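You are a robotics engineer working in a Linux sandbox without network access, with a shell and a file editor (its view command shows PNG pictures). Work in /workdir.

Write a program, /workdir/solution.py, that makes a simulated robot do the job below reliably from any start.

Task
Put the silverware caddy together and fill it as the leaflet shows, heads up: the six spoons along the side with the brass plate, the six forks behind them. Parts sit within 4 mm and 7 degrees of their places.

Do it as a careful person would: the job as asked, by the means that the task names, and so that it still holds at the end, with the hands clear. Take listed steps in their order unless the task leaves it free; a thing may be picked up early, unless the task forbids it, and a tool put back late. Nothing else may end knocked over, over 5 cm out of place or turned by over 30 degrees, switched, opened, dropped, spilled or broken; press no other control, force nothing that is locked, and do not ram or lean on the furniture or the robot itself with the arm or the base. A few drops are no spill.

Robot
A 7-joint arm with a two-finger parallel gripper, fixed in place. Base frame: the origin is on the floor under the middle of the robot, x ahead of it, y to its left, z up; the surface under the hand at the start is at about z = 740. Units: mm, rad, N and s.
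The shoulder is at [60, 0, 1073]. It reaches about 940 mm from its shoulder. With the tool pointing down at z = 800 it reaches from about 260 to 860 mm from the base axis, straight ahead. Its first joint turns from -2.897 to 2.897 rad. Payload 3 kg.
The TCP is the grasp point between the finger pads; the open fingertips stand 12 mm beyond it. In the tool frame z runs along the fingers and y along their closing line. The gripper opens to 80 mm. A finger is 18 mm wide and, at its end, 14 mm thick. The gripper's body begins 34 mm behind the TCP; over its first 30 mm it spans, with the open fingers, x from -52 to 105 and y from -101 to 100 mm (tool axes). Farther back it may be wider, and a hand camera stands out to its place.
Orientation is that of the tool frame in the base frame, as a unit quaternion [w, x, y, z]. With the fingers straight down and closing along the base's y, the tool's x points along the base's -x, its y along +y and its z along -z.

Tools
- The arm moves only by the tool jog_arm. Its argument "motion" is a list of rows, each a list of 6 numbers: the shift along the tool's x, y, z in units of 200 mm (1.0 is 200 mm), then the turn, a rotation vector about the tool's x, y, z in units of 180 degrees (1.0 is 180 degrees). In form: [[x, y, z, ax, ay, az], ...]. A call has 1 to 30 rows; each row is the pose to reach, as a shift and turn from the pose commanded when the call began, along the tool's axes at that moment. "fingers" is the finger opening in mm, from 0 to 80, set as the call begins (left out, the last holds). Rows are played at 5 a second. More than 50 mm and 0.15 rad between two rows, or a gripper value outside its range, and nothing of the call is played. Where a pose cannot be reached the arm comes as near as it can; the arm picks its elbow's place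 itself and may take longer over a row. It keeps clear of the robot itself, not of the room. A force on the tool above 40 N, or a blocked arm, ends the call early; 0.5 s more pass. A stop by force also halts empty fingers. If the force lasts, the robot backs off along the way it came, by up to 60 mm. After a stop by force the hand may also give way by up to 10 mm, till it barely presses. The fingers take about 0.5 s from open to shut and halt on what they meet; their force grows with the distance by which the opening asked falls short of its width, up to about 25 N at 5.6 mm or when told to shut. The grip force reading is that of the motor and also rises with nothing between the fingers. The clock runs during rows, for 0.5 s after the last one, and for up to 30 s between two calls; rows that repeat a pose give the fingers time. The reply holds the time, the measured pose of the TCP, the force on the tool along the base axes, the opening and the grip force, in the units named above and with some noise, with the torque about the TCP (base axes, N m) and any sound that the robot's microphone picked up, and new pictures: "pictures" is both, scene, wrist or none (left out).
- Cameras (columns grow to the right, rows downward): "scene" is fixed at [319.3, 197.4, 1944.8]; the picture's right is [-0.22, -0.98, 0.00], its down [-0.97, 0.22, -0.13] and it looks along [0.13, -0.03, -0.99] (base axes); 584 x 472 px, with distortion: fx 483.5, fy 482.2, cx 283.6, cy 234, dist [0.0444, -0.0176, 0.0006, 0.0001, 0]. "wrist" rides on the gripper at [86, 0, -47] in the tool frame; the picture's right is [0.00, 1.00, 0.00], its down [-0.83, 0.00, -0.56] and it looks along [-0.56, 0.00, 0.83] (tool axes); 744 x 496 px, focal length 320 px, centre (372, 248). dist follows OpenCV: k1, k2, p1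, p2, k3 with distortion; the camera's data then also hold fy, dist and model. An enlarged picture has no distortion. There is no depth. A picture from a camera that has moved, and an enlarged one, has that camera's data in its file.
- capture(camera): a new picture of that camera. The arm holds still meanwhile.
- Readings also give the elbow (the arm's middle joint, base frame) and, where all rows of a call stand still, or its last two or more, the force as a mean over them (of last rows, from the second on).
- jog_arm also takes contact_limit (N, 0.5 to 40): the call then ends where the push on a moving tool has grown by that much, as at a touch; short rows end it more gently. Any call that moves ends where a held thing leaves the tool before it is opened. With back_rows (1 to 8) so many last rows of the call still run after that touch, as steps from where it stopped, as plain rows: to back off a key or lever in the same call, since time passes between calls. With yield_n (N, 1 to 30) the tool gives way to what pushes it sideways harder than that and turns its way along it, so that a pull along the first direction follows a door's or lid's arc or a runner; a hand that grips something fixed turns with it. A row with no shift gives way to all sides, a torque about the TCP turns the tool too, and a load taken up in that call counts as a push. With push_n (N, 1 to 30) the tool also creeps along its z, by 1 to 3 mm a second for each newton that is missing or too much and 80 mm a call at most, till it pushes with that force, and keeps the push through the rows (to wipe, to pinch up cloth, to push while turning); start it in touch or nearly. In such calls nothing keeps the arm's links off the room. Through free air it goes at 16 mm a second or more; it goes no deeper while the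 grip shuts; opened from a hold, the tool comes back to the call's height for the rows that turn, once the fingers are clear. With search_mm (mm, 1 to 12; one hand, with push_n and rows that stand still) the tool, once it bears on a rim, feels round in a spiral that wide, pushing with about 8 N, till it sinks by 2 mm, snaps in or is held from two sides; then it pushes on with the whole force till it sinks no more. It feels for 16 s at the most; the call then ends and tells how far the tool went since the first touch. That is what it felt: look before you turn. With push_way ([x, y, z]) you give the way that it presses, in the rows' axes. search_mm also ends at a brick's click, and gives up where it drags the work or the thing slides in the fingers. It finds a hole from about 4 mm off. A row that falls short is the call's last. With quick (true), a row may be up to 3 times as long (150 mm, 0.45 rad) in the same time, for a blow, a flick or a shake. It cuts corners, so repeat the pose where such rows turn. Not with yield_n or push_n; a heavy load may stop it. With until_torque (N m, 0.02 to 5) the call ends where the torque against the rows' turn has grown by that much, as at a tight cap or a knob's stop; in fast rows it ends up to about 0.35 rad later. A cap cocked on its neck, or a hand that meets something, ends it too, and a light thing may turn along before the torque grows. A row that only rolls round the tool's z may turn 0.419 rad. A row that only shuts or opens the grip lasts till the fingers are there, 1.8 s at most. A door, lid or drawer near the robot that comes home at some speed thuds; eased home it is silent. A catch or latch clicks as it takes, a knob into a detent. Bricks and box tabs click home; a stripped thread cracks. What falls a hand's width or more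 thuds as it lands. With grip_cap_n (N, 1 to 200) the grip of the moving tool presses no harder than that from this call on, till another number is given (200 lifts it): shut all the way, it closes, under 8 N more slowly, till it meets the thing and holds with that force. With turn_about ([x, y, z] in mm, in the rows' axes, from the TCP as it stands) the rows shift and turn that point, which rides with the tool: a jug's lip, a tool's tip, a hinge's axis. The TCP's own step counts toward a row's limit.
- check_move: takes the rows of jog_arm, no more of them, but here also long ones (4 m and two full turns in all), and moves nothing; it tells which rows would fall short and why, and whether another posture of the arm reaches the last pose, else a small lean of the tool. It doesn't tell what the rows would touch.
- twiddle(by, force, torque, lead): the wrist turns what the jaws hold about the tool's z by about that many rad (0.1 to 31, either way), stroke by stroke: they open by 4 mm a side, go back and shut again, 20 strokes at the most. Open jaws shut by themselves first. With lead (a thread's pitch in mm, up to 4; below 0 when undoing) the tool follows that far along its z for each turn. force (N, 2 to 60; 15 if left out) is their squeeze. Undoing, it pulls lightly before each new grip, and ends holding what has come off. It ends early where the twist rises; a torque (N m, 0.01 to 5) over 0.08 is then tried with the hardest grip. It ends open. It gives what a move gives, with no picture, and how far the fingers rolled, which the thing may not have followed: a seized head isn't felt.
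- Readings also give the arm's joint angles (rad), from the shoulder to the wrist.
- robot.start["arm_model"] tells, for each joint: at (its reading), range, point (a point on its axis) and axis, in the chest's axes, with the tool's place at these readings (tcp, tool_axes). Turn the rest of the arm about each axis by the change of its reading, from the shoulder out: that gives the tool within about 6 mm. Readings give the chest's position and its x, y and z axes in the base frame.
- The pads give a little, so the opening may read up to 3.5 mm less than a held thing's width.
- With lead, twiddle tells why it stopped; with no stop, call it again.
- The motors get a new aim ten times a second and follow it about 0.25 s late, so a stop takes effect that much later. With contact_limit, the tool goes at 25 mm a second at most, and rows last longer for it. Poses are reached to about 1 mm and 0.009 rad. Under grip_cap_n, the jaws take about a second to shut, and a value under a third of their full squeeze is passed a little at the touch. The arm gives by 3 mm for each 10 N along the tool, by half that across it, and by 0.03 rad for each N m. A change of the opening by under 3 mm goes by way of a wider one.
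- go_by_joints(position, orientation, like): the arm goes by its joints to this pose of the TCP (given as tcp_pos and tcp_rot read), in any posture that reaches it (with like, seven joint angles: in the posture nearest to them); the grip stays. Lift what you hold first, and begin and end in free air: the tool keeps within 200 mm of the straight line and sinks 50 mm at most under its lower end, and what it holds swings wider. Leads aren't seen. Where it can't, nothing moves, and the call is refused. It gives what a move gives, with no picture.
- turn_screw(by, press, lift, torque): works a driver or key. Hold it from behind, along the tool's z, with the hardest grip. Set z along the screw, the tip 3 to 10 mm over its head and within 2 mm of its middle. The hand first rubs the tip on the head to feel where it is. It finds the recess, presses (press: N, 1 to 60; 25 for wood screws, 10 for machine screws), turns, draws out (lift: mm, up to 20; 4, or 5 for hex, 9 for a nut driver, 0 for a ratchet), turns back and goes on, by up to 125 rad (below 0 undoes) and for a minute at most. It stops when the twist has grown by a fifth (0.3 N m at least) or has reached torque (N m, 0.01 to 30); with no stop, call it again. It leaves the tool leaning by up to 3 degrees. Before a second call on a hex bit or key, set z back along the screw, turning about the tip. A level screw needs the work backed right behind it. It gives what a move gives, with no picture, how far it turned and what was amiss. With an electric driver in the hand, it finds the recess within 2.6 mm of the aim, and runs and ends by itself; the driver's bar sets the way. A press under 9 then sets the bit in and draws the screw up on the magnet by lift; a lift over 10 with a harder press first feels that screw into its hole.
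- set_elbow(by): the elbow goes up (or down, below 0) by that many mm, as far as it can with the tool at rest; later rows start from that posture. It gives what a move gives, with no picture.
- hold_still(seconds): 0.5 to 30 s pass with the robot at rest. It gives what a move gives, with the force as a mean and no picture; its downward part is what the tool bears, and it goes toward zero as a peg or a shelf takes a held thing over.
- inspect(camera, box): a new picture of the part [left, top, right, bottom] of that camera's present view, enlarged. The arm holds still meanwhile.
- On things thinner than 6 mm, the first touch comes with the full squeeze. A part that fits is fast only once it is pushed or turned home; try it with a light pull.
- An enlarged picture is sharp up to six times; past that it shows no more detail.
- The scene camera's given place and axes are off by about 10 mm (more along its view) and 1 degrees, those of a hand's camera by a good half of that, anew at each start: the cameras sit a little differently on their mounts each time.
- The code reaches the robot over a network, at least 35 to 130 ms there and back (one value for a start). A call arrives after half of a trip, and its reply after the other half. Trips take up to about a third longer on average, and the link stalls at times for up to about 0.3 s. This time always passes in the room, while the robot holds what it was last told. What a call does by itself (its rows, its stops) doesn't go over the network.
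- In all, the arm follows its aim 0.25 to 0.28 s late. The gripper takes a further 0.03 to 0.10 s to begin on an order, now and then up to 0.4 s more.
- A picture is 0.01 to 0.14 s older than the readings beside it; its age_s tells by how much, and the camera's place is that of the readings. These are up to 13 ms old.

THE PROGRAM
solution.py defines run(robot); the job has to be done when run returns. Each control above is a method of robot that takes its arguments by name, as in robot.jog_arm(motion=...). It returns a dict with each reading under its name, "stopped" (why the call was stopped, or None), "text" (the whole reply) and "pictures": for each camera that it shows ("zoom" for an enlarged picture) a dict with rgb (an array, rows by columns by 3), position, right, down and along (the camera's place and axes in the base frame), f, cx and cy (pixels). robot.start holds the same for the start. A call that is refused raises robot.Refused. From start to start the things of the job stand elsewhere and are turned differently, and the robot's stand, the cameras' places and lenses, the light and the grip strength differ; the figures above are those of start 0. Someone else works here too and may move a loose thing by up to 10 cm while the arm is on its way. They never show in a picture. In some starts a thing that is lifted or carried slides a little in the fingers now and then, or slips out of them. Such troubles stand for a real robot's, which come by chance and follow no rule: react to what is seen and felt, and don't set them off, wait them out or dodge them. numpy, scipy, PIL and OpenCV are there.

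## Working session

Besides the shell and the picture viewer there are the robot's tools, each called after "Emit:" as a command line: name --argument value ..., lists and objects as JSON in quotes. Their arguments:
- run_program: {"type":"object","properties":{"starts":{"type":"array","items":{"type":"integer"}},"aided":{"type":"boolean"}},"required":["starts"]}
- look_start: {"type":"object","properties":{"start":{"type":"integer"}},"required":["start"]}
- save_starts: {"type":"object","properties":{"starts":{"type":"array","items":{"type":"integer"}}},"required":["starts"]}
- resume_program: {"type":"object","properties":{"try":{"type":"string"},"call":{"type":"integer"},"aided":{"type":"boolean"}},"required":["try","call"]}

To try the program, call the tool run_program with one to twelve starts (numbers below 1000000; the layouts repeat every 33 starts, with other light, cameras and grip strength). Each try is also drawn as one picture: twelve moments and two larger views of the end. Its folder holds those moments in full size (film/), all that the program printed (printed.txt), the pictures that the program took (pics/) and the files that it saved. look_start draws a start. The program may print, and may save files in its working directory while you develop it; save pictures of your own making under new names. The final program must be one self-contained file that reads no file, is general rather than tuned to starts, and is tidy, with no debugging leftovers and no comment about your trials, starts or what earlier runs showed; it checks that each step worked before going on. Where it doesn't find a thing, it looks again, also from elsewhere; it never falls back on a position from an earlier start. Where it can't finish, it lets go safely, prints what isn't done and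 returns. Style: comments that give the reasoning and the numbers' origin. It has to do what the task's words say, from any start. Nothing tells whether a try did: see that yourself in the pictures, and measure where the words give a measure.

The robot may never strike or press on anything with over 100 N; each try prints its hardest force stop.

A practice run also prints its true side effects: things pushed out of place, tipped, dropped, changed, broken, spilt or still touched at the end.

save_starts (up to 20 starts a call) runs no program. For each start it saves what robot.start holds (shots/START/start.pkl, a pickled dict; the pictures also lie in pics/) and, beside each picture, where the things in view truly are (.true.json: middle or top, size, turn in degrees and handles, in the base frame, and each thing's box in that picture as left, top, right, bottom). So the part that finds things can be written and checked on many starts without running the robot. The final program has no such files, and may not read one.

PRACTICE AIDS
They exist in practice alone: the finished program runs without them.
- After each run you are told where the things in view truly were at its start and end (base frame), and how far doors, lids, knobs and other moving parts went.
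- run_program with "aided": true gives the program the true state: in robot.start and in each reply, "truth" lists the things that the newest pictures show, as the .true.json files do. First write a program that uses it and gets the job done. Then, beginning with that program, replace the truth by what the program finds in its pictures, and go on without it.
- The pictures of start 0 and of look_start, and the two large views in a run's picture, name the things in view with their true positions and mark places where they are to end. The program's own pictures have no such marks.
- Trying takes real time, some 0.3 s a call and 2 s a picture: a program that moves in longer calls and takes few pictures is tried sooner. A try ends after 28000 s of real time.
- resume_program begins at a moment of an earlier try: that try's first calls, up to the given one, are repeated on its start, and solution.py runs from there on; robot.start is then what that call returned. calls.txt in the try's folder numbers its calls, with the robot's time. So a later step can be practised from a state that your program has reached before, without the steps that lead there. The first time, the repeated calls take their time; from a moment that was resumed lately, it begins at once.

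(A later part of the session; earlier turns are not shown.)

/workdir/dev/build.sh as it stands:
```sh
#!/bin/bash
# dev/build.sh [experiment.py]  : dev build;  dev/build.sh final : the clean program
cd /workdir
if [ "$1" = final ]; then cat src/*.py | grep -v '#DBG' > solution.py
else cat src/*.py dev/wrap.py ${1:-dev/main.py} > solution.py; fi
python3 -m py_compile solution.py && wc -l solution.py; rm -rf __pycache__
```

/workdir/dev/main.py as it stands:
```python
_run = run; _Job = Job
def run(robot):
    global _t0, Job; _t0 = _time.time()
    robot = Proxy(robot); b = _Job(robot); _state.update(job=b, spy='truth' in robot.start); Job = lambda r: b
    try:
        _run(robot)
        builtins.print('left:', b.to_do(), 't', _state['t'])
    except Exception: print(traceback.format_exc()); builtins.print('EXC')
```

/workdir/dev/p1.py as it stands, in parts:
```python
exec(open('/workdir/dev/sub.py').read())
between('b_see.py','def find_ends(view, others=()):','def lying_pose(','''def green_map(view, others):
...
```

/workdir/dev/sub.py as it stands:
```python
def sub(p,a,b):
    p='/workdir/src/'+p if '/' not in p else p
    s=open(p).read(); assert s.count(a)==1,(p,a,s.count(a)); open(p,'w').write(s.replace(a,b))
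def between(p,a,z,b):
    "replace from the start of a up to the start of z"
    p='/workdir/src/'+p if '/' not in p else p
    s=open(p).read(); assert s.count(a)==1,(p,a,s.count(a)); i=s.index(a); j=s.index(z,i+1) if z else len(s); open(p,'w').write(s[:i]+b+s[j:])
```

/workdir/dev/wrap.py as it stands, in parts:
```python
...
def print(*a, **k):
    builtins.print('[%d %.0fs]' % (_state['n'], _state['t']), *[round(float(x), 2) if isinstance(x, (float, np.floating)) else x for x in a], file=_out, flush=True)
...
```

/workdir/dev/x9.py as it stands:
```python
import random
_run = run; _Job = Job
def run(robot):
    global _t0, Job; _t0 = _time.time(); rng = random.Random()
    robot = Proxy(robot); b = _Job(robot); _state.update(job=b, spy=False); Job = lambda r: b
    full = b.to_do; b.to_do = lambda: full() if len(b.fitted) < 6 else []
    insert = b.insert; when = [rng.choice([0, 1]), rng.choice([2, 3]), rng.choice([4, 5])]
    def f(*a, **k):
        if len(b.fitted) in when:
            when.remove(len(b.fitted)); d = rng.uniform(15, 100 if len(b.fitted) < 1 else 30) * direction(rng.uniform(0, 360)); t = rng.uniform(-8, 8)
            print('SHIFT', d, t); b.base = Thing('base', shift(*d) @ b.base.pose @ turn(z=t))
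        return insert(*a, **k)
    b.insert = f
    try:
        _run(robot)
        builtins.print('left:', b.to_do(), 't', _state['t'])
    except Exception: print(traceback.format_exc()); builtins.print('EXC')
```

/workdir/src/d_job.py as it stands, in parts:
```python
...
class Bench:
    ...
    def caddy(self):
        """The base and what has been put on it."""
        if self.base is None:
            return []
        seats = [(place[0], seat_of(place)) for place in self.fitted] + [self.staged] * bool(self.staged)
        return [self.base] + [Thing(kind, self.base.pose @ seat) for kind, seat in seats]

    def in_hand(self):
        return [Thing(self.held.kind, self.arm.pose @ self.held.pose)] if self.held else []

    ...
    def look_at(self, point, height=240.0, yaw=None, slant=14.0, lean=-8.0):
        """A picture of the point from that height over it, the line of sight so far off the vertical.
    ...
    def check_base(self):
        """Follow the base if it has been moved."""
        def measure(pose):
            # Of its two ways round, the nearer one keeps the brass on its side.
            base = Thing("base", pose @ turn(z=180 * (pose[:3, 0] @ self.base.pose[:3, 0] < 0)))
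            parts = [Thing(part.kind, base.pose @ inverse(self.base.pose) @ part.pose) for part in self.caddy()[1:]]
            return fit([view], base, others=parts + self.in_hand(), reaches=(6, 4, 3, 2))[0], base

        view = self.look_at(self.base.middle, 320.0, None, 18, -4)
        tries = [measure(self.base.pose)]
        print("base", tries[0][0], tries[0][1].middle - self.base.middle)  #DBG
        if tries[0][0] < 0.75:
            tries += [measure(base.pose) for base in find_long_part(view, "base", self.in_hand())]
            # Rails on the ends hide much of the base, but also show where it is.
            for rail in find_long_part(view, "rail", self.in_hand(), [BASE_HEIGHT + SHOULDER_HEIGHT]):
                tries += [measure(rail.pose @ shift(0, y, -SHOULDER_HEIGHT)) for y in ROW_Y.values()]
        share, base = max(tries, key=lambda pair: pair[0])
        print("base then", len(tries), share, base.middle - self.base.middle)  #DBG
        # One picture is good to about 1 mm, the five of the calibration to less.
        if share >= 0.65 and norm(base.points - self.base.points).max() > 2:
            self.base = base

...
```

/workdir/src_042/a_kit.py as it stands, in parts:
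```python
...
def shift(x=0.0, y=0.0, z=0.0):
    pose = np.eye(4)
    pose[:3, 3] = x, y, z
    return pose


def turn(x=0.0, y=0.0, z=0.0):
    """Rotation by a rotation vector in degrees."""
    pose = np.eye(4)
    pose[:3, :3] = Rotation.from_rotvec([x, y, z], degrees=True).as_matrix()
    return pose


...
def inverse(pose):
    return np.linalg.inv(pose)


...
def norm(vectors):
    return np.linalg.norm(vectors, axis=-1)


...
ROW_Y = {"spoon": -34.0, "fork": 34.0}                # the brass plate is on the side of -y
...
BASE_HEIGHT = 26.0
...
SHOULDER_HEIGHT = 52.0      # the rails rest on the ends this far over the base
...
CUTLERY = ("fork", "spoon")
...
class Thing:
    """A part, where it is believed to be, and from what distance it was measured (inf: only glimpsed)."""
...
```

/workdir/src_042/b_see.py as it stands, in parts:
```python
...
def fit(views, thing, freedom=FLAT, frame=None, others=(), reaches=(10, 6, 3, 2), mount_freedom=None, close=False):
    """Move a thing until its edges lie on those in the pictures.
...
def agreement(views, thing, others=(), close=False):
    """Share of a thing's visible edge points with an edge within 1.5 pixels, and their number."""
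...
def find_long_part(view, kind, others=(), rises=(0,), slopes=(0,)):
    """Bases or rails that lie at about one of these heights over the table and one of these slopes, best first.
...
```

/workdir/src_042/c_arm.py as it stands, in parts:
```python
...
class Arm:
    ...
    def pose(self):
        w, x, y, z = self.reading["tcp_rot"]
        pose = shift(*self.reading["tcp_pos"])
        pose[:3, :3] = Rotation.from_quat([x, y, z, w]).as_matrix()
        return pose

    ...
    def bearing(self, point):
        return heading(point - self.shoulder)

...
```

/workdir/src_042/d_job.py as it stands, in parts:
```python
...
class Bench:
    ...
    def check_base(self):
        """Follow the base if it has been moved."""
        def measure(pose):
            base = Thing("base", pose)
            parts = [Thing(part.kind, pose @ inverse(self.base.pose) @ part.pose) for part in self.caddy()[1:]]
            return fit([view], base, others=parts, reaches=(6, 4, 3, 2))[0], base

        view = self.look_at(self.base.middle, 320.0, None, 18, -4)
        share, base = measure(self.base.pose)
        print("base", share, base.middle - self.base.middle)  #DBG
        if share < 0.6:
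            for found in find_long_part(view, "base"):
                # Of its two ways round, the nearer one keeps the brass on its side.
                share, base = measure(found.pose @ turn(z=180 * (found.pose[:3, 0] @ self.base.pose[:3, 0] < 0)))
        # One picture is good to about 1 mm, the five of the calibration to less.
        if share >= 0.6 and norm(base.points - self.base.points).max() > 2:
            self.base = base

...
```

```bash
cd /workdir; python3 - <<'E'
exec(open('dev/sub.py').read())
sub('d_job.py','''            return fit([view], base, others=parts + self.in_hand(), reaches=(6, 4, 3, 2))[0], base
''','''            share, _ = fit([view], base, others=parts + self.in_hand(), reaches=(6, 4, 3, 2))
            return share, base
''')
between('d_job.py','        def measure(pose):\n            # Of its two','        view = self.look_at(self.base.middle, 320.0','''        def built_on(base):
            return [Thing(part.kind, base.pose @ inverse(self.base.pose) @ part.pose) for part in self.caddy()]

        def measure(pose):
            # Of its two ways round, the nearer one keeps the brass on its side.
            base = Thing("base", pose @ turn(z=180 * (pose[:3, 0] @ self.base.pose[:3, 0] < 0)))
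            fit([view], base, others=built_on(base)[1:] + self.in_hand(), reaches=(6, 4, 3, 2))
            # One row of holes looks like the other, so what stands on the base has to match too.
            parts = built_on(base)
            shares, counts = np.transpose([agreement([view], part, [p for p in parts if p is not part] + self.in_hand())
                                           for part in parts if part.kind not in CUTLERY])
            return shares @ counts / max(counts.sum(), 1), base

''')
sub('d_job.py','if tries[0][0] < 0.75:','if tries[0][0] < 0.6:')
sub('d_job.py','if share >= 0.65 and norm','if share >= 0.6 and norm')
E
sed -i 's/^_p=print; print=.*/_p=print; S=[]; print=lambda *a,**k:S.append(a)/; s/R\[moved,min(len(fitted),5)\].append(\(.*\))$/R[moved,min(len(fitted),5)].append((\1,S[-2][1],S[-1][2]))/; s/_p(k,.*/_p(k," ".join("%.0f(%.2f,%.2f)"%x for x in R[k]))/' dev/t44.py
python3 dev/t44.py 0 & python3 dev/t44.py 1; wait
```

```text
(0, 1) 0(0.89,0.89) 0(0.95,0.95) 0(0.95,0.95) 0(0.95,0.95) 0(0.97,0.97) 0(0.96,0.96)
(0, 2) 0(0.93,0.93) 0(0.91,0.91) 0(0.92,0.92) 0(0.93,0.93) 3(0.92,0.92) 0(0.93,0.93)
(0, 3) 0(0.88,0.88) 0(0.84,0.84) 0(0.87,0.87) 0(0.89,0.89) 0(0.81,0.81) 0(0.86,0.86)
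(0, 4) 0(0.72,0.72) 0(0.91,0.91) 0(0.88,0.88) 0(0.94,0.94) 0(0.82,0.82) 0(0.88,0.88)
(0, 5) 0(0.75,0.75) 0(0.49,0.78) 0(0.72,0.72) 0(0.81,0.81) 0(0.90,0.90) 0(0.43,0.56) 0(0.80,0.80) 0(0.84,0.84) 0(0.83,0.83) 0(0.44,0.51) 0(0.78,0.78) 0(0.78,0.78) 0(0.85,0.85) 0(0.90,0.90) 0(0.87,0.87) 0(0.90,0.90) 0(0.85,0.85) 0(0.74,0.74) 0(0.71,0.71) 0(0.76,0.76) 0(0.87,0.87) 0(0.42,0.59) 0(0.77,0.77) 0(0.81,0.81)
(1, 1) 1(0.11,0.89) 62(0.13,0.13) 1(0.08,0.95) 1(0.15,0.95) 1(0.08,0.97) 0(0.14,0.96)
(1, 2) 126(0.10,0.10) 121(0.05,0.05) 0(0.07,0.92) 86(0.06,0.06) 3(0.09,0.92) 92(0.51,0.51)
(1, 3) 0(0.34,0.88) 0(0.07,0.84) 0(0.08,0.87) 1(0.45,0.89) 0(0.81,0.81) 0(0.08,0.86)
(1, 4) 1(0.19,0.72) 1(0.13,0.91) 0(0.14,0.88) 1(0.14,0.94) 1(0.12,0.82) 0(0.13,0.88)
(1, 5) 0(0.06,0.82) 0(0.09,0.78) 59(0.12,0.12) 101(0.11,0.11) 1(0.15,0.91) 80(0.07,0.56) 115(0.13,0.13) 123(0.11,0.11) 0(0.10,0.83) 41(0.08,0.51) 55(0.16,0.16) 81(0.13,0.13) 1(0.09,0.87) 1(0.10,0.90) 1(0.10,0.87) 1(0.18,0.90) 0(0.09,0.85) 1(0.06,0.74) 77(0.07,0.07) 124(0.05,0.05) 0(0.13,0.87) 112(0.05,0.59) 118(0.11,0.11) 95(0.11,0.11)
(0, 1) 0(0.98,0.98) 0(0.95,0.95) 0(0.88,0.88) 0(0.98,0.98) 0(0.94,0.94) 0(0.94,0.94)
(0, 2) 0(0.96,0.96) 0(0.90,0.90) 0(0.89,0.89) 0(0.91,0.91) 0(0.86,0.86) 0(0.95,0.95)
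(0, 3) 0(0.73,0.73) 0(0.88,0.88) 0(0.84,0.84) 0(0.90,0.90) 0(0.81,0.81) 0(0.87,0.87)
(0, 4) 0(0.85,0.85) 0(0.90,0.90) 0(0.90,0.90) 0(0.91,0.91) 0(0.86,0.86) 0(0.85,0.85)
(0, 5) 0(0.85,0.85) 0(0.83,0.83) 0(0.77,0.77) 0(0.77,0.77) 0(0.87,0.87) 0(0.40,0.46) 0(0.78,0.78) 0(0.82,0.82) 68(0.49,0.68) 0(0.84,0.84) 0(0.74,0.74) 0(0.79,0.79) 0(0.91,0.91) 0(0.88,0.88) 0(0.82,0.82) 0(0.83,0.83) 68(0.43,0.65) 0(0.47,0.53) 0(0.74,0.74) 0(0.79,0.79) 0(0.81,0.81) 0(0.40,0.58) 0(0.79,0.79) 0(0.80,0.80)
(1, 1) 0(0.10,0.98) 62(0.10,0.10) 1(0.06,0.88) 0(0.10,0.98) 85(0.07,0.07) 1(0.13,0.94)
(1, 2) 0(0.08,0.96) 1(0.05,0.90) 89(0.08,0.08) 1(0.04,0.91) 55(0.13,0.13) 93(0.14,0.14)
(1, 3) 0(0.11,0.73) 0(0.07,0.88) 0(0.09,0.84) 1(0.36,0.90) 0(0.16,0.81) 0(0.09,0.87)
(1, 4) 1(0.23,0.84) 1(0.13,0.90) 1(0.11,0.90) 1(0.15,0.91) 1(0.13,0.86) 1(0.20,0.85)
(1, 5) 1(0.05,0.85) 0(0.08,0.83) 58(0.08,0.08) 97(0.12,0.12) 68(0.11,0.69) 80(0.09,0.46) 114(0.11,0.11) 124(0.11,0.11) 68(0.08,0.68) 1(0.06,0.84) 56(0.06,0.06) 83(0.19,0.19) 1(0.09,0.91) 0(0.06,0.88) 100(0.10,0.10) 64(0.13,0.13) 68(0.08,0.65) 97(0.07,0.53) 76(0.09,0.09) 122(0.07,0.07) 1(0.12,0.81) 113(0.08,0.58) 118(0.09,0.09) 96(0.11,0.11)
```

```bash
cd /workdir; python3 - <<'E'
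exec(open('dev/sub.py').read())
between('d_job.py','    def check_base(self):','    def turn_to_brass','''    def check_base(self):
        """Follow the base if it has been moved."""
        def built_on(base):
            moved = base.pose @ inverse(self.base.pose)
            return [Thing(part.kind, moved @ part.pose) for part in self.caddy()]

        def match(base):
            # One row of holes looks like the other, so the ends and rails have to match too.
            parts = built_on(base)
            shares, counts = np.transpose([agreement([view], part, [p for p in parts + held if p is not part])
                                           for part in parts if part.kind not in CUTLERY])
            return shares @ counts / max(counts.sum(), 1)

        def measure(pose):
            # Of its two ways round, the nearer one keeps the brass on its side.
            base = Thing("base", pose @ turn(z=180 * (pose[:3, 0] @ self.base.pose[:3, 0] < 0)))
            fit([view], base, others=built_on(base)[1:] + held, reaches=(6, 4, 3, 2))
            return base

        view, held = self.look_at(self.base.middle, 320.0, None, 18, -4), self.in_hand()
        bases = [self.base, measure(self.base.pose)]
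        print("base", max(map(match, bases)), bases[1].middle - self.base.middle)  #DBG
        if max(map(match, bases)) < 0.6:
            bases += [measure(base.pose) for base in find_long_part(view, "base", held)]
            # Rails on the ends hide much of the base, but also show where it is.
            for rail in find_long_part(view, "rail", held, [BASE_HEIGHT + SHOULDER_HEIGHT]):
                bases += [measure(rail.pose @ shift(0, y, -SHOULDER_HEIGHT)) for y in ROW_Y.values()]
        base = max(bases, key=match)
        print("base then", len(bases), match(base), base.middle - self.base.middle)  #DBG
        # One picture is good to about 1 mm, the five of the calibration to less.
        if match(base) > 0.7 and norm(base.points - self.base.points).max() > 2:
            self.base = base

''')
E
python3 dev/t44.py 0 & python3 dev/t44.py 1; wait
```

```text
(0, 1) 0(0.89,0.89) 0(0.96,0.96) 0(0.95,0.95) 0(0.95,0.95) 0(0.97,0.97) 0(0.96,0.96)
(0, 2) 0(0.93,0.93) 0(0.91,0.91) 0(0.92,0.92) 0(0.93,0.93) 3(0.92,0.92) 0(0.94,0.94)
(0, 3) 0(0.88,0.88) 0(0.86,0.86) 0(0.87,0.87) 0(0.90,0.90) 0(0.81,0.81) 0(0.87,0.87)
(0, 4) 0(0.86,0.86) 0(0.91,0.91) 0(0.88,0.88) 0(0.94,0.94) 0(0.86,0.86) 0(0.89,0.89)
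(0, 5) 0(0.80,0.80) 0(0.72,0.72) 0(0.74,0.74) 0(0.81,0.81) 0(0.91,0.91) 0(0.77,0.77) 0(0.81,0.81) 0(0.84,0.84) 0(0.83,0.83) 0(0.75,0.75) 0(0.78,0.78) 0(0.78,0.78) 0(0.94,0.94) 0(0.90,0.90) 0(0.87,0.87) 0(0.90,0.90) 0(0.85,0.85) 0(0.74,0.74) 0(0.71,0.71) 0(0.78,0.78) 0(0.88,0.88) 0(0.78,0.78) 0(0.77,0.77) 0(0.81,0.81)
(1, 1) 1(0.11,0.89) 62(0.13,0.13) 1(0.08,0.95) 1(0.15,0.95) 1(0.08,0.97) 0(0.14,0.96)
(1, 2) 126(0.10,0.10) 121(0.05,0.05) 0(0.07,0.92) 86(0.06,0.06) 3(0.09,0.92) 92(0.51,0.51)
(1, 3) 0(0.34,0.88) 0(0.07,0.84) 0(0.08,0.87) 1(0.45,0.89) 0(0.81,0.81) 0(0.08,0.86)
(1, 4) 1(0.19,0.72) 1(0.14,0.91) 0(0.14,0.88) 1(0.14,0.94) 1(0.12,0.82) 0(0.13,0.88)
(1, 5) 0(0.06,0.82) 0(0.11,0.78) 59(0.12,0.12) 101(0.11,0.11) 1(0.15,0.91) 80(0.08,0.56) 115(0.13,0.13) 123(0.11,0.11) 0(0.10,0.83) 41(0.08,0.51) 55(0.16,0.16) 81(0.13,0.13) 1(0.09,0.87) 1(0.10,0.90) 1(0.10,0.87) 1(0.18,0.90) 0(0.09,0.85) 1(0.07,0.74) 77(0.07,0.07) 124(0.05,0.05) 0(0.13,0.87) 112(0.05,0.59) 118(0.11,0.11) 95(0.11,0.11)
(0, 1) 0(0.98,0.98) 0(0.96,0.96) 0(0.88,0.88) 0(0.98,0.98) 0(0.94,0.94) 0(0.94,0.94)
(0, 2) 0(0.96,0.96) 0(0.90,0.90) 0(0.89,0.89) 0(0.92,0.92) 0(0.86,0.86) 0(0.95,0.95)
(0, 3) 0(0.73,0.73) 0(0.88,0.88) 0(0.84,0.84) 0(0.90,0.90) 0(0.81,0.81) 0(0.87,0.87)
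(0, 4) 0(0.85,0.85) 0(0.90,0.90) 0(0.90,0.90) 0(0.92,0.92) 0(0.86,0.86) 0(0.89,0.89)
(0, 5) 0(0.85,0.85) 0(0.85,0.85) 0(0.77,0.77) 0(0.78,0.78) 0(0.87,0.87) 0(0.73,0.73) 0(0.78,0.78) 0(0.82,0.82) 0(0.78,0.78) 0(0.84,0.84) 0(0.75,0.75) 0(0.81,0.81) 0(0.91,0.91) 0(0.88,0.88) 0(0.82,0.82) 0(0.83,0.83) 0(0.85,0.85) 0(0.79,0.79) 0(0.74,0.74) 0(0.79,0.79) 0(0.86,0.86) 0(0.76,0.76) 0(0.79,0.79) 0(0.80,0.80)
(1, 1) 0(0.10,0.98) 62(0.10,0.10) 1(0.06,0.88) 0(0.10,0.98) 85(0.07,0.07) 1(0.13,0.94)
(1, 2) 0(0.08,0.96) 1(0.05,0.90) 89(0.08,0.08) 1(0.04,0.91) 55(0.13,0.13) 93(0.15,0.15)
(1, 3) 0(0.11,0.73) 0(0.07,0.88) 0(0.09,0.84) 1(0.36,0.90) 0(0.16,0.81) 0(0.09,0.87)
(1, 4) 1(0.23,0.84) 1(0.13,0.90) 1(0.11,0.90) 1(0.15,0.91) 1(0.13,0.86) 1(0.20,0.85)
(1, 5) 1(0.06,0.85) 0(0.08,0.83) 58(0.09,0.09) 97(0.12,0.12) 93(0.12,0.69) 80(0.09,0.46) 114(0.11,0.11) 124(0.11,0.11) 82(0.09,0.68) 1(0.07,0.84) 56(0.08,0.08) 83(0.19,0.19) 1(0.09,0.91) 0(0.06,0.88) 100(0.10,0.10) 64(0.13,0.13) 105(0.08,0.65) 97(0.08,0.53) 76(0.09,0.09) 122(0.07,0.07) 1(0.12,0.81) 113(0.08,0.58) 118(0.09,0.09) 96(0.11,0.11)
```

```bash
cd /workdir; python3 - <<'E'
exec(open('dev/sub.py').read())
between('d_job.py','        view, held = self.look_at(self.base.middle, 320.0','    def turn_to_brass','''        for height, turned in ((320.0, 0), (380.0, 40), (380.0, -40)):
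            view = self.look_at(self.base.middle, height, self.arm.bearing(self.base.middle) + turned, 18, -4)
            bases, held = [self.base], self.in_hand()
            bases.append(measure(self.base.pose))
            print("base", max(map(match, bases)), bases[1].middle - self.base.middle)  #DBG
            if max(map(match, bases)) < 0.7:
                bases += [measure(base.pose) for base in find_long_part(view, "base", held)]
                # Rails on the ends hide much of the base, but also show where it is.
                for rail in find_long_part(view, "rail", held, [BASE_HEIGHT + SHOULDER_HEIGHT]):
                    bases += [measure(rail.pose @ shift(0, y, -SHOULDER_HEIGHT)) for y in ROW_Y.values()]
            base = max(bases, key=match)
            print("base then", len(bases), match(base), base.middle - self.base.middle)  #DBG
            if match(base) >= 0.7:
                # One picture is good to about 1 mm, the five of the calibration to less.
                if norm(base.points - self.base.points).max() > 2:
                    self.base = base
                return

''')
sub('d_job.py','''            bases, held = [self.base], self.in_hand()
            bases.append(measure(self.base.pose))
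''','''            held = self.in_hand()
            bases = [self.base, measure(self.base.pose)]
''')
E
dev/build.sh dev/x9.py
```

```text
2091 solution.py
```

Emit:
run_program --starts '[243,244,245,246]' --aided true

```text
start 243: the program ran to its end; ended at 515 s after 156 calls; force stops 0; side effects: none; picture: runs/044_start243/film.png
truly, at the start (base frame, mm): slate caddy base middle [473.0, 511.0, 753.0], turned -43.0 degrees; pine tree end middle [311.0, 402.0, 813.0], turned -51.0 degrees; pine tree end middle [412.0, 316.0, 813.0], turned -43.0 degrees; caddy rail middle [293.0, 622.0, 746.0], turned 45.0 degrees; caddy rail middle [589.0, 318.0, 746.0], turned 42.0 degrees; bistro fork middle [275.0, 686.0, 747.0], turned -45.0 degrees; bistro fork middle [181.0, 655.0, 747.0], turned -43.0 degrees; bistro fork middle [155.0, 689.0, 747.0], turned -45.0 degrees; bistro fork middle [186.0, 787.0, 747.0], turned -46.0 degrees; bistro fork middle [85.0, 751.0, 747.0], turned -43.0 degrees; bistro fork middle [65.0, 818.0, 747.0], turned -35.0 degrees; bistro spoon middle [589.0, 235.0, 747.0], turned -46.0 degrees; bistro spoon middle [623.0, 209.0, 747.0], turned -43.0 degrees; bistro spoon middle [662.0, 179.0, 747.0], turned -45.0 degrees; bistro spoon middle [688.0, 135.0, 747.0], turned -46.0 degrees; bistro spoon middle [723.0, 110.0, 747.0], turned -43.0 degrees
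truly, at the end (base frame, mm): slate caddy base middle [473.0, 511.0, 753.0], turned -43.0 degrees; pine tree end middle [366.0, 611.0, 818.0], turned -133.0 degrees; pine tree end middle [581.0, 411.0, 818.0], turned -133.0 degrees; caddy rail middle [496.0, 536.0, 824.0], turned 137.0 degrees; caddy rail middle [451.0, 486.0, 824.0], turned 137.0 degrees; bistro fork middle [577.0, 460.0, 850.0], turned -43.0 degrees; bistro fork middle [546.0, 492.0, 850.0], turned -43.0 degrees; bistro fork middle [155.0, 689.0, 747.0], turned -45.0 degrees; bistro fork middle [186.0, 787.0, 747.0], turned -46.0 degrees; bistro fork middle [85.0, 751.0, 747.0], turned -43.0 degrees; bistro fork middle [65.0, 818.0, 747.0], turned -35.0 degrees; bistro spoon middle [589.0, 235.0, 747.0], turned -46.0 degrees; bistro spoon middle [623.0, 209.0, 747.0], turned -43.0 degrees; bistro spoon middle [662.0, 179.0, 747.0], turned -45.0 degrees; bistro spoon middle [688.0, 135.0, 747.0], turned -46.0 degrees; bistro spoon middle [723.0, 110.0, 747.0], turned -43.0 degrees
left: [] t 515.3

start 244: the program ran to its end; ended at 604 s after 204 calls; force stops 0; side effects: none; picture: runs/044_start244/film.png
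truly, at the start (base frame, mm): slate caddy base middle [524.0, 409.0, 753.0], turned 118.0 degrees; pine tree end middle [339.0, 360.0, 813.0], turned -49.0 degrees; pine tree end middle [464.0, 219.0, 813.0], turned -23.0 degrees; caddy rail middle [329.0, 515.0, 746.0], turned 45.0 degrees; caddy rail middle [629.0, 216.0, 746.0], turned 45.0 degrees; bistro fork middle [248.0, 515.0, 747.0], turned -43.0 degrees; bistro fork middle [214.0, 546.0, 747.0], turned -43.0 degrees; bistro fork middle [190.0, 583.0, 747.0], turned -45.0 degrees; bistro fork middle [152.0, 605.0, 747.0], turned -47.0 degrees; bistro fork middle [121.0, 644.0, 747.0], turned -43.0 degrees; bistro spoon middle [623.0, 136.0, 747.0], turned -46.0 degrees; bistro spoon middle [658.0, 103.0, 747.0], turned -43.0 degrees; bistro spoon middle [697.0, 72.0, 747.0], turned -45.0 degrees; bistro spoon middle [724.0, 29.0, 747.0], turned -47.0 degrees; bistro spoon middle [758.0, 3.0, 747.0], turned -43.0 degrees; bistro spoon middle [860.0, -17.0, 747.0], turned -36.0 degrees
truly, at the end (base frame, mm): slate caddy base middle [524.0, 409.0, 753.0], turned 118.0 degrees; pine tree end middle [455.0, 539.0, 818.0], turned -152.0 degrees; pine tree end middle [593.0, 279.0, 818.0], turned 28.0 degrees; caddy rail middle [494.0, 393.0, 824.0], turned 118.0 degrees; caddy rail middle [554.0, 426.0, 824.0], turned 118.0 degrees; bistro fork middle [545.0, 297.0, 850.0], turned 118.0 degrees; bistro fork middle [527.0, 335.0, 850.0], turned 119.0 degrees; bistro fork middle [190.0, 583.0, 747.0], turned -45.0 degrees; bistro fork middle [152.0, 605.0, 747.0], turned -47.0 degrees; bistro fork middle [121.0, 644.0, 747.0], turned -43.0 degrees; bistro fork middle [88.0, 738.0, 747.0], turned -36.0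 degrees; bistro spoon middle [623.0, 136.0, 747.0], turned -46.0 degrees; bistro spoon middle [658.0, 103.0, 747.0], turned -43.0 degrees; bistro spoon middle [697.0, 72.0, 747.0], turned -45.0 degrees; bistro spoon middle [724.0, 29.0, 747.0], turned -47.0 degrees; bistro spoon middle [758.0, 3.0, 747.0], turned -43.0 degrees
left: [] t 604.0

start 245: the program ran to its end; ended at 658 s after 236 calls; force stops 0; side effects: none; picture: runs/044_start245/film.png
truly, at the start (base frame, mm): slate caddy base middle [572.0, 459.0, 753.0], turned -62.0 degrees; pine tree end middle [366.0, 405.0, 813.0], turned -52.0 degrees; pine tree end middle [481.0, 248.0, 813.0], turned -8.0 degrees; caddy rail middle [364.0, 551.0, 746.0], turned 45.0 degrees; caddy rail middle [664.0, 251.0, 746.0], turned 45.0 degrees; bistro fork middle [291.0, 562.0, 747.0], turned -44.0 degrees; bistro fork middle [251.0, 584.0, 747.0], turned -43.0 degrees; bistro fork middle [236.0, 630.0, 747.0], turned -45.0 degrees; bistro fork middle [187.0, 640.0, 747.0], turned -46.0 degrees; bistro fork middle [159.0, 679.0, 747.0], turned -46.0 degrees; bistro fork middle [155.0, 788.0, 747.0], turned -60.0 degrees; bistro spoon middle [659.0, 164.0, 747.0], turned -46.0 degrees; bistro spoon middle [694.0, 138.0, 747.0], turned -43.0 degrees; bistro spoon middle [733.0, 108.0, 747.0], turned -45.0 degrees; bistro spoon middle [759.0, 64.0, 747.0], turned -46.0 degrees; bistro spoon middle [793.0, 39.0, 747.0], turned -43.0 degrees
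truly, at the end (base frame, mm): slate caddy base middle [572.0, 459.0, 753.0], turned -62.0 degrees; pine tree end middle [504.0, 589.0, 818.0], turned -153.0 degrees; pine tree end middle [640.0, 328.0, 818.0], turned 28.0 degrees; caddy rail middle [543.0, 443.0, 824.0], turned 118.0 degrees; caddy rail middle [602.0, 475.0, 824.0], turned 118.0 degrees; bistro fork middle [653.0, 375.0, 850.0], turned -62.0 degrees; bistro fork middle [634.0, 416.0, 850.0], turned -63.0 degrees; bistro fork middle [236.0, 630.0, 747.0], turned -45.0 degrees; bistro fork middle [187.0, 640.0, 747.0], turned -46.0 degrees; bistro fork middle [159.0, 679.0, 747.0], turned -46.0 degrees; bistro fork middle [155.0, 788.0, 747.0], turned -60.0 degrees; bistro spoon middle [659.0, 164.0, 747.0], turned -46.0 degrees; bistro spoon middle [694.0, 138.0, 747.0], turned -43.0 degrees; bistro spoon middle [733.0, 108.0, 747.0], turned -45.0 degrees; bistro spoon middle [759.0, 64.0, 747.0], turned -46.0 degrees; bistro spoon middle [793.0, 39.0, 747.0], turned -43.0 degrees
left: [] t 657.9

start 246: the program ran to its end; ended at 540 s after 191 calls; force stops 0; side effects: none; picture: runs/044_start246/film.png
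truly, at the start (base frame, mm): slate caddy base middle [499.0, 448.0, 753.0], turned -48.0 degrees; pine tree end middle [340.0, 415.0, 813.0], turned -52.0 degrees; pine tree end middle [444.0, 274.0, 813.0], turned -58.0 degrees; caddy rail middle [335.0, 583.0, 746.0], turned 43.0 degrees; caddy rail middle [666.0, 318.0, 746.0], turned 45.0 degrees; bistro fork middle [267.0, 601.0, 747.0], turned -40.0 degrees; bistro fork middle [208.0, 611.0, 747.0], turned -45.0 degrees; bistro fork middle [190.0, 654.0, 747.0], turned -45.0 degrees; bistro fork middle [152.0, 676.0, 747.0], turned -47.0 degrees; bistro fork middle [121.0, 715.0, 747.0], turned -43.0 degrees; bistro fork middle [126.0, 829.0, 747.0], turned -52.0 degrees; bistro spoon middle [614.0, 193.0, 747.0], turned -47.0 degrees; bistro spoon middle [658.0, 174.0, 747.0], turned -43.0 degrees; bistro spoon middle [697.0, 143.0, 747.0], turned -45.0 degrees; bistro spoon middle [724.0, 100.0, 747.0], turned -47.0 degrees; bistro spoon middle [758.0, 74.0, 747.0], turned -43.0 degrees
truly, at the end (base frame, mm): slate caddy base middle [499.0, 448.0, 753.0], turned -48.0 degrees; pine tree end middle [401.0, 557.0, 818.0], turned -137.0 degrees; pine tree end middle [598.0, 339.0, 818.0], turned -138.0 degrees; caddy rail middle [475.0, 425.0, 824.0], turned 133.0 degrees; caddy rail middle [525.0, 471.0, 824.0], turned 132.0 degrees; bistro fork middle [599.0, 390.0, 850.0], turned -48.0 degrees; bistro fork middle [570.0, 421.0, 850.0], turned -48.0 degrees; bistro fork middle [190.0, 654.0, 747.0], turned -45.0 degrees; bistro fork middle [152.0, 676.0, 747.0], turned -47.0 degrees; bistro fork middle [121.0, 715.0, 747.0], turned -43.0 degrees; bistro fork middle [126.0, 829.0, 747.0], turned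 -52.0 degrees; bistro spoon middle [614.0, 193.0, 747.0], turned -47.0 degrees; bistro spoon middle [658.0, 174.0, 747.0], turned -43.0 degrees; bistro spoon middle [697.0, 143.0, 747.0], turned -45.0 degrees; bistro spoon middle [724.0, 100.0, 747.0], turned -47.0 degrees; bistro spoon middle [758.0, 74.0, 747.0], turned -43.0 degrees
left: [] t 540.1
```

```bash
cd /workdir; cp -r src src_044; for s in 243 244 245 246; do grep -E "SHIFT|Trouble|Traceback|base then" runs/044_start$s/out.txt | cut -c1-110; done; dev/build.sh final; python3 dev/lint.py; dev/build.sh
```

```text
[34 110s] SHIFT [-9.3  11.82  0.  ] -2.68
[36 118s] base then 3 0.92 [  9.11 -11.92   0.  ]
[64 199s] SHIFT [24.54  6.57  0.  ] -6.19
[65 205s] Trouble: the base has been moved.
[75 234s] base then 4 0.92 [-23.93  -6.29   0.  ]
[95 302s] SHIFT [  0.08 -21.28   0.  ] -3.24
[99 321s] base then 6 0.87 [ 0.37 21.3   0.  ]
[22 82s] Trouble: the end slid down between the fingers.
[29 95s] base then 2 0.99 [0. 0. 0.]
[54 160s] SHIFT [-18.57  -8.63   0.  ] 7.3
[56 168s] base then 3 0.9 [18.46  8.89  0.  ]
[83 242s] Trouble: the rail has been moved.
[90 257s] base then 2 0.7 [-0.1   0.19  0.  ]
[97 278s] SHIFT [ -0.19 -24.54   0.  ] 3.59
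[98 284s] Trouble: the base has been moved.
[108 308s] base then 4 0.7 [ 0.65 24.46  0.  ]
[109 315s] base then 4 0.82 [-0.09 24.68  0.  ]
[171 501s] SHIFT [-17.12   2.85   0.  ] -2.44
[175 518s] base then 4 0.71 [17.78 -2.57  0.  ]
[21 84s] SHIFT [-22.47  89.62   0.  ] 5.71
[23 91s] base then 3 0.97 [ 23.45 -89.47   0.  ]
[72 184s] SHIFT [-21.62   6.22   0.  ] 5.69
[73 190s] Trouble: the base has been moved.
[83 215s] base then 3 0.92 [21.41 -6.84  0.  ]
[160 423s] SHIFT [  7.7  -13.29   0.  ] 7.57
[187 518s] Trouble: the fork does not go into its seat.
[199 551s] base then 6 0.76 [-7.86 13.72  0.  ]
[41 123s] SHIFT [-17.85  12.05   0.  ] -4.25
[43 130s] base then 3 0.92 [ 17.76 -11.49   0.  ]
[83 219s] SHIFT [ 6.88 20.78  0.  ] -1.52
[84 225s] Trouble: the base has been moved.
[94 253s] base then 4 0.86 [ -6.47 -20.72  -0.  ]
[155 438s] SHIFT [ -1.98 -23.5    0.  ] -5.4
[159 456s] base then 6 0.87 [ 2.22 23.26  0.  ]
1979 solution.py
2082 solution.py
```

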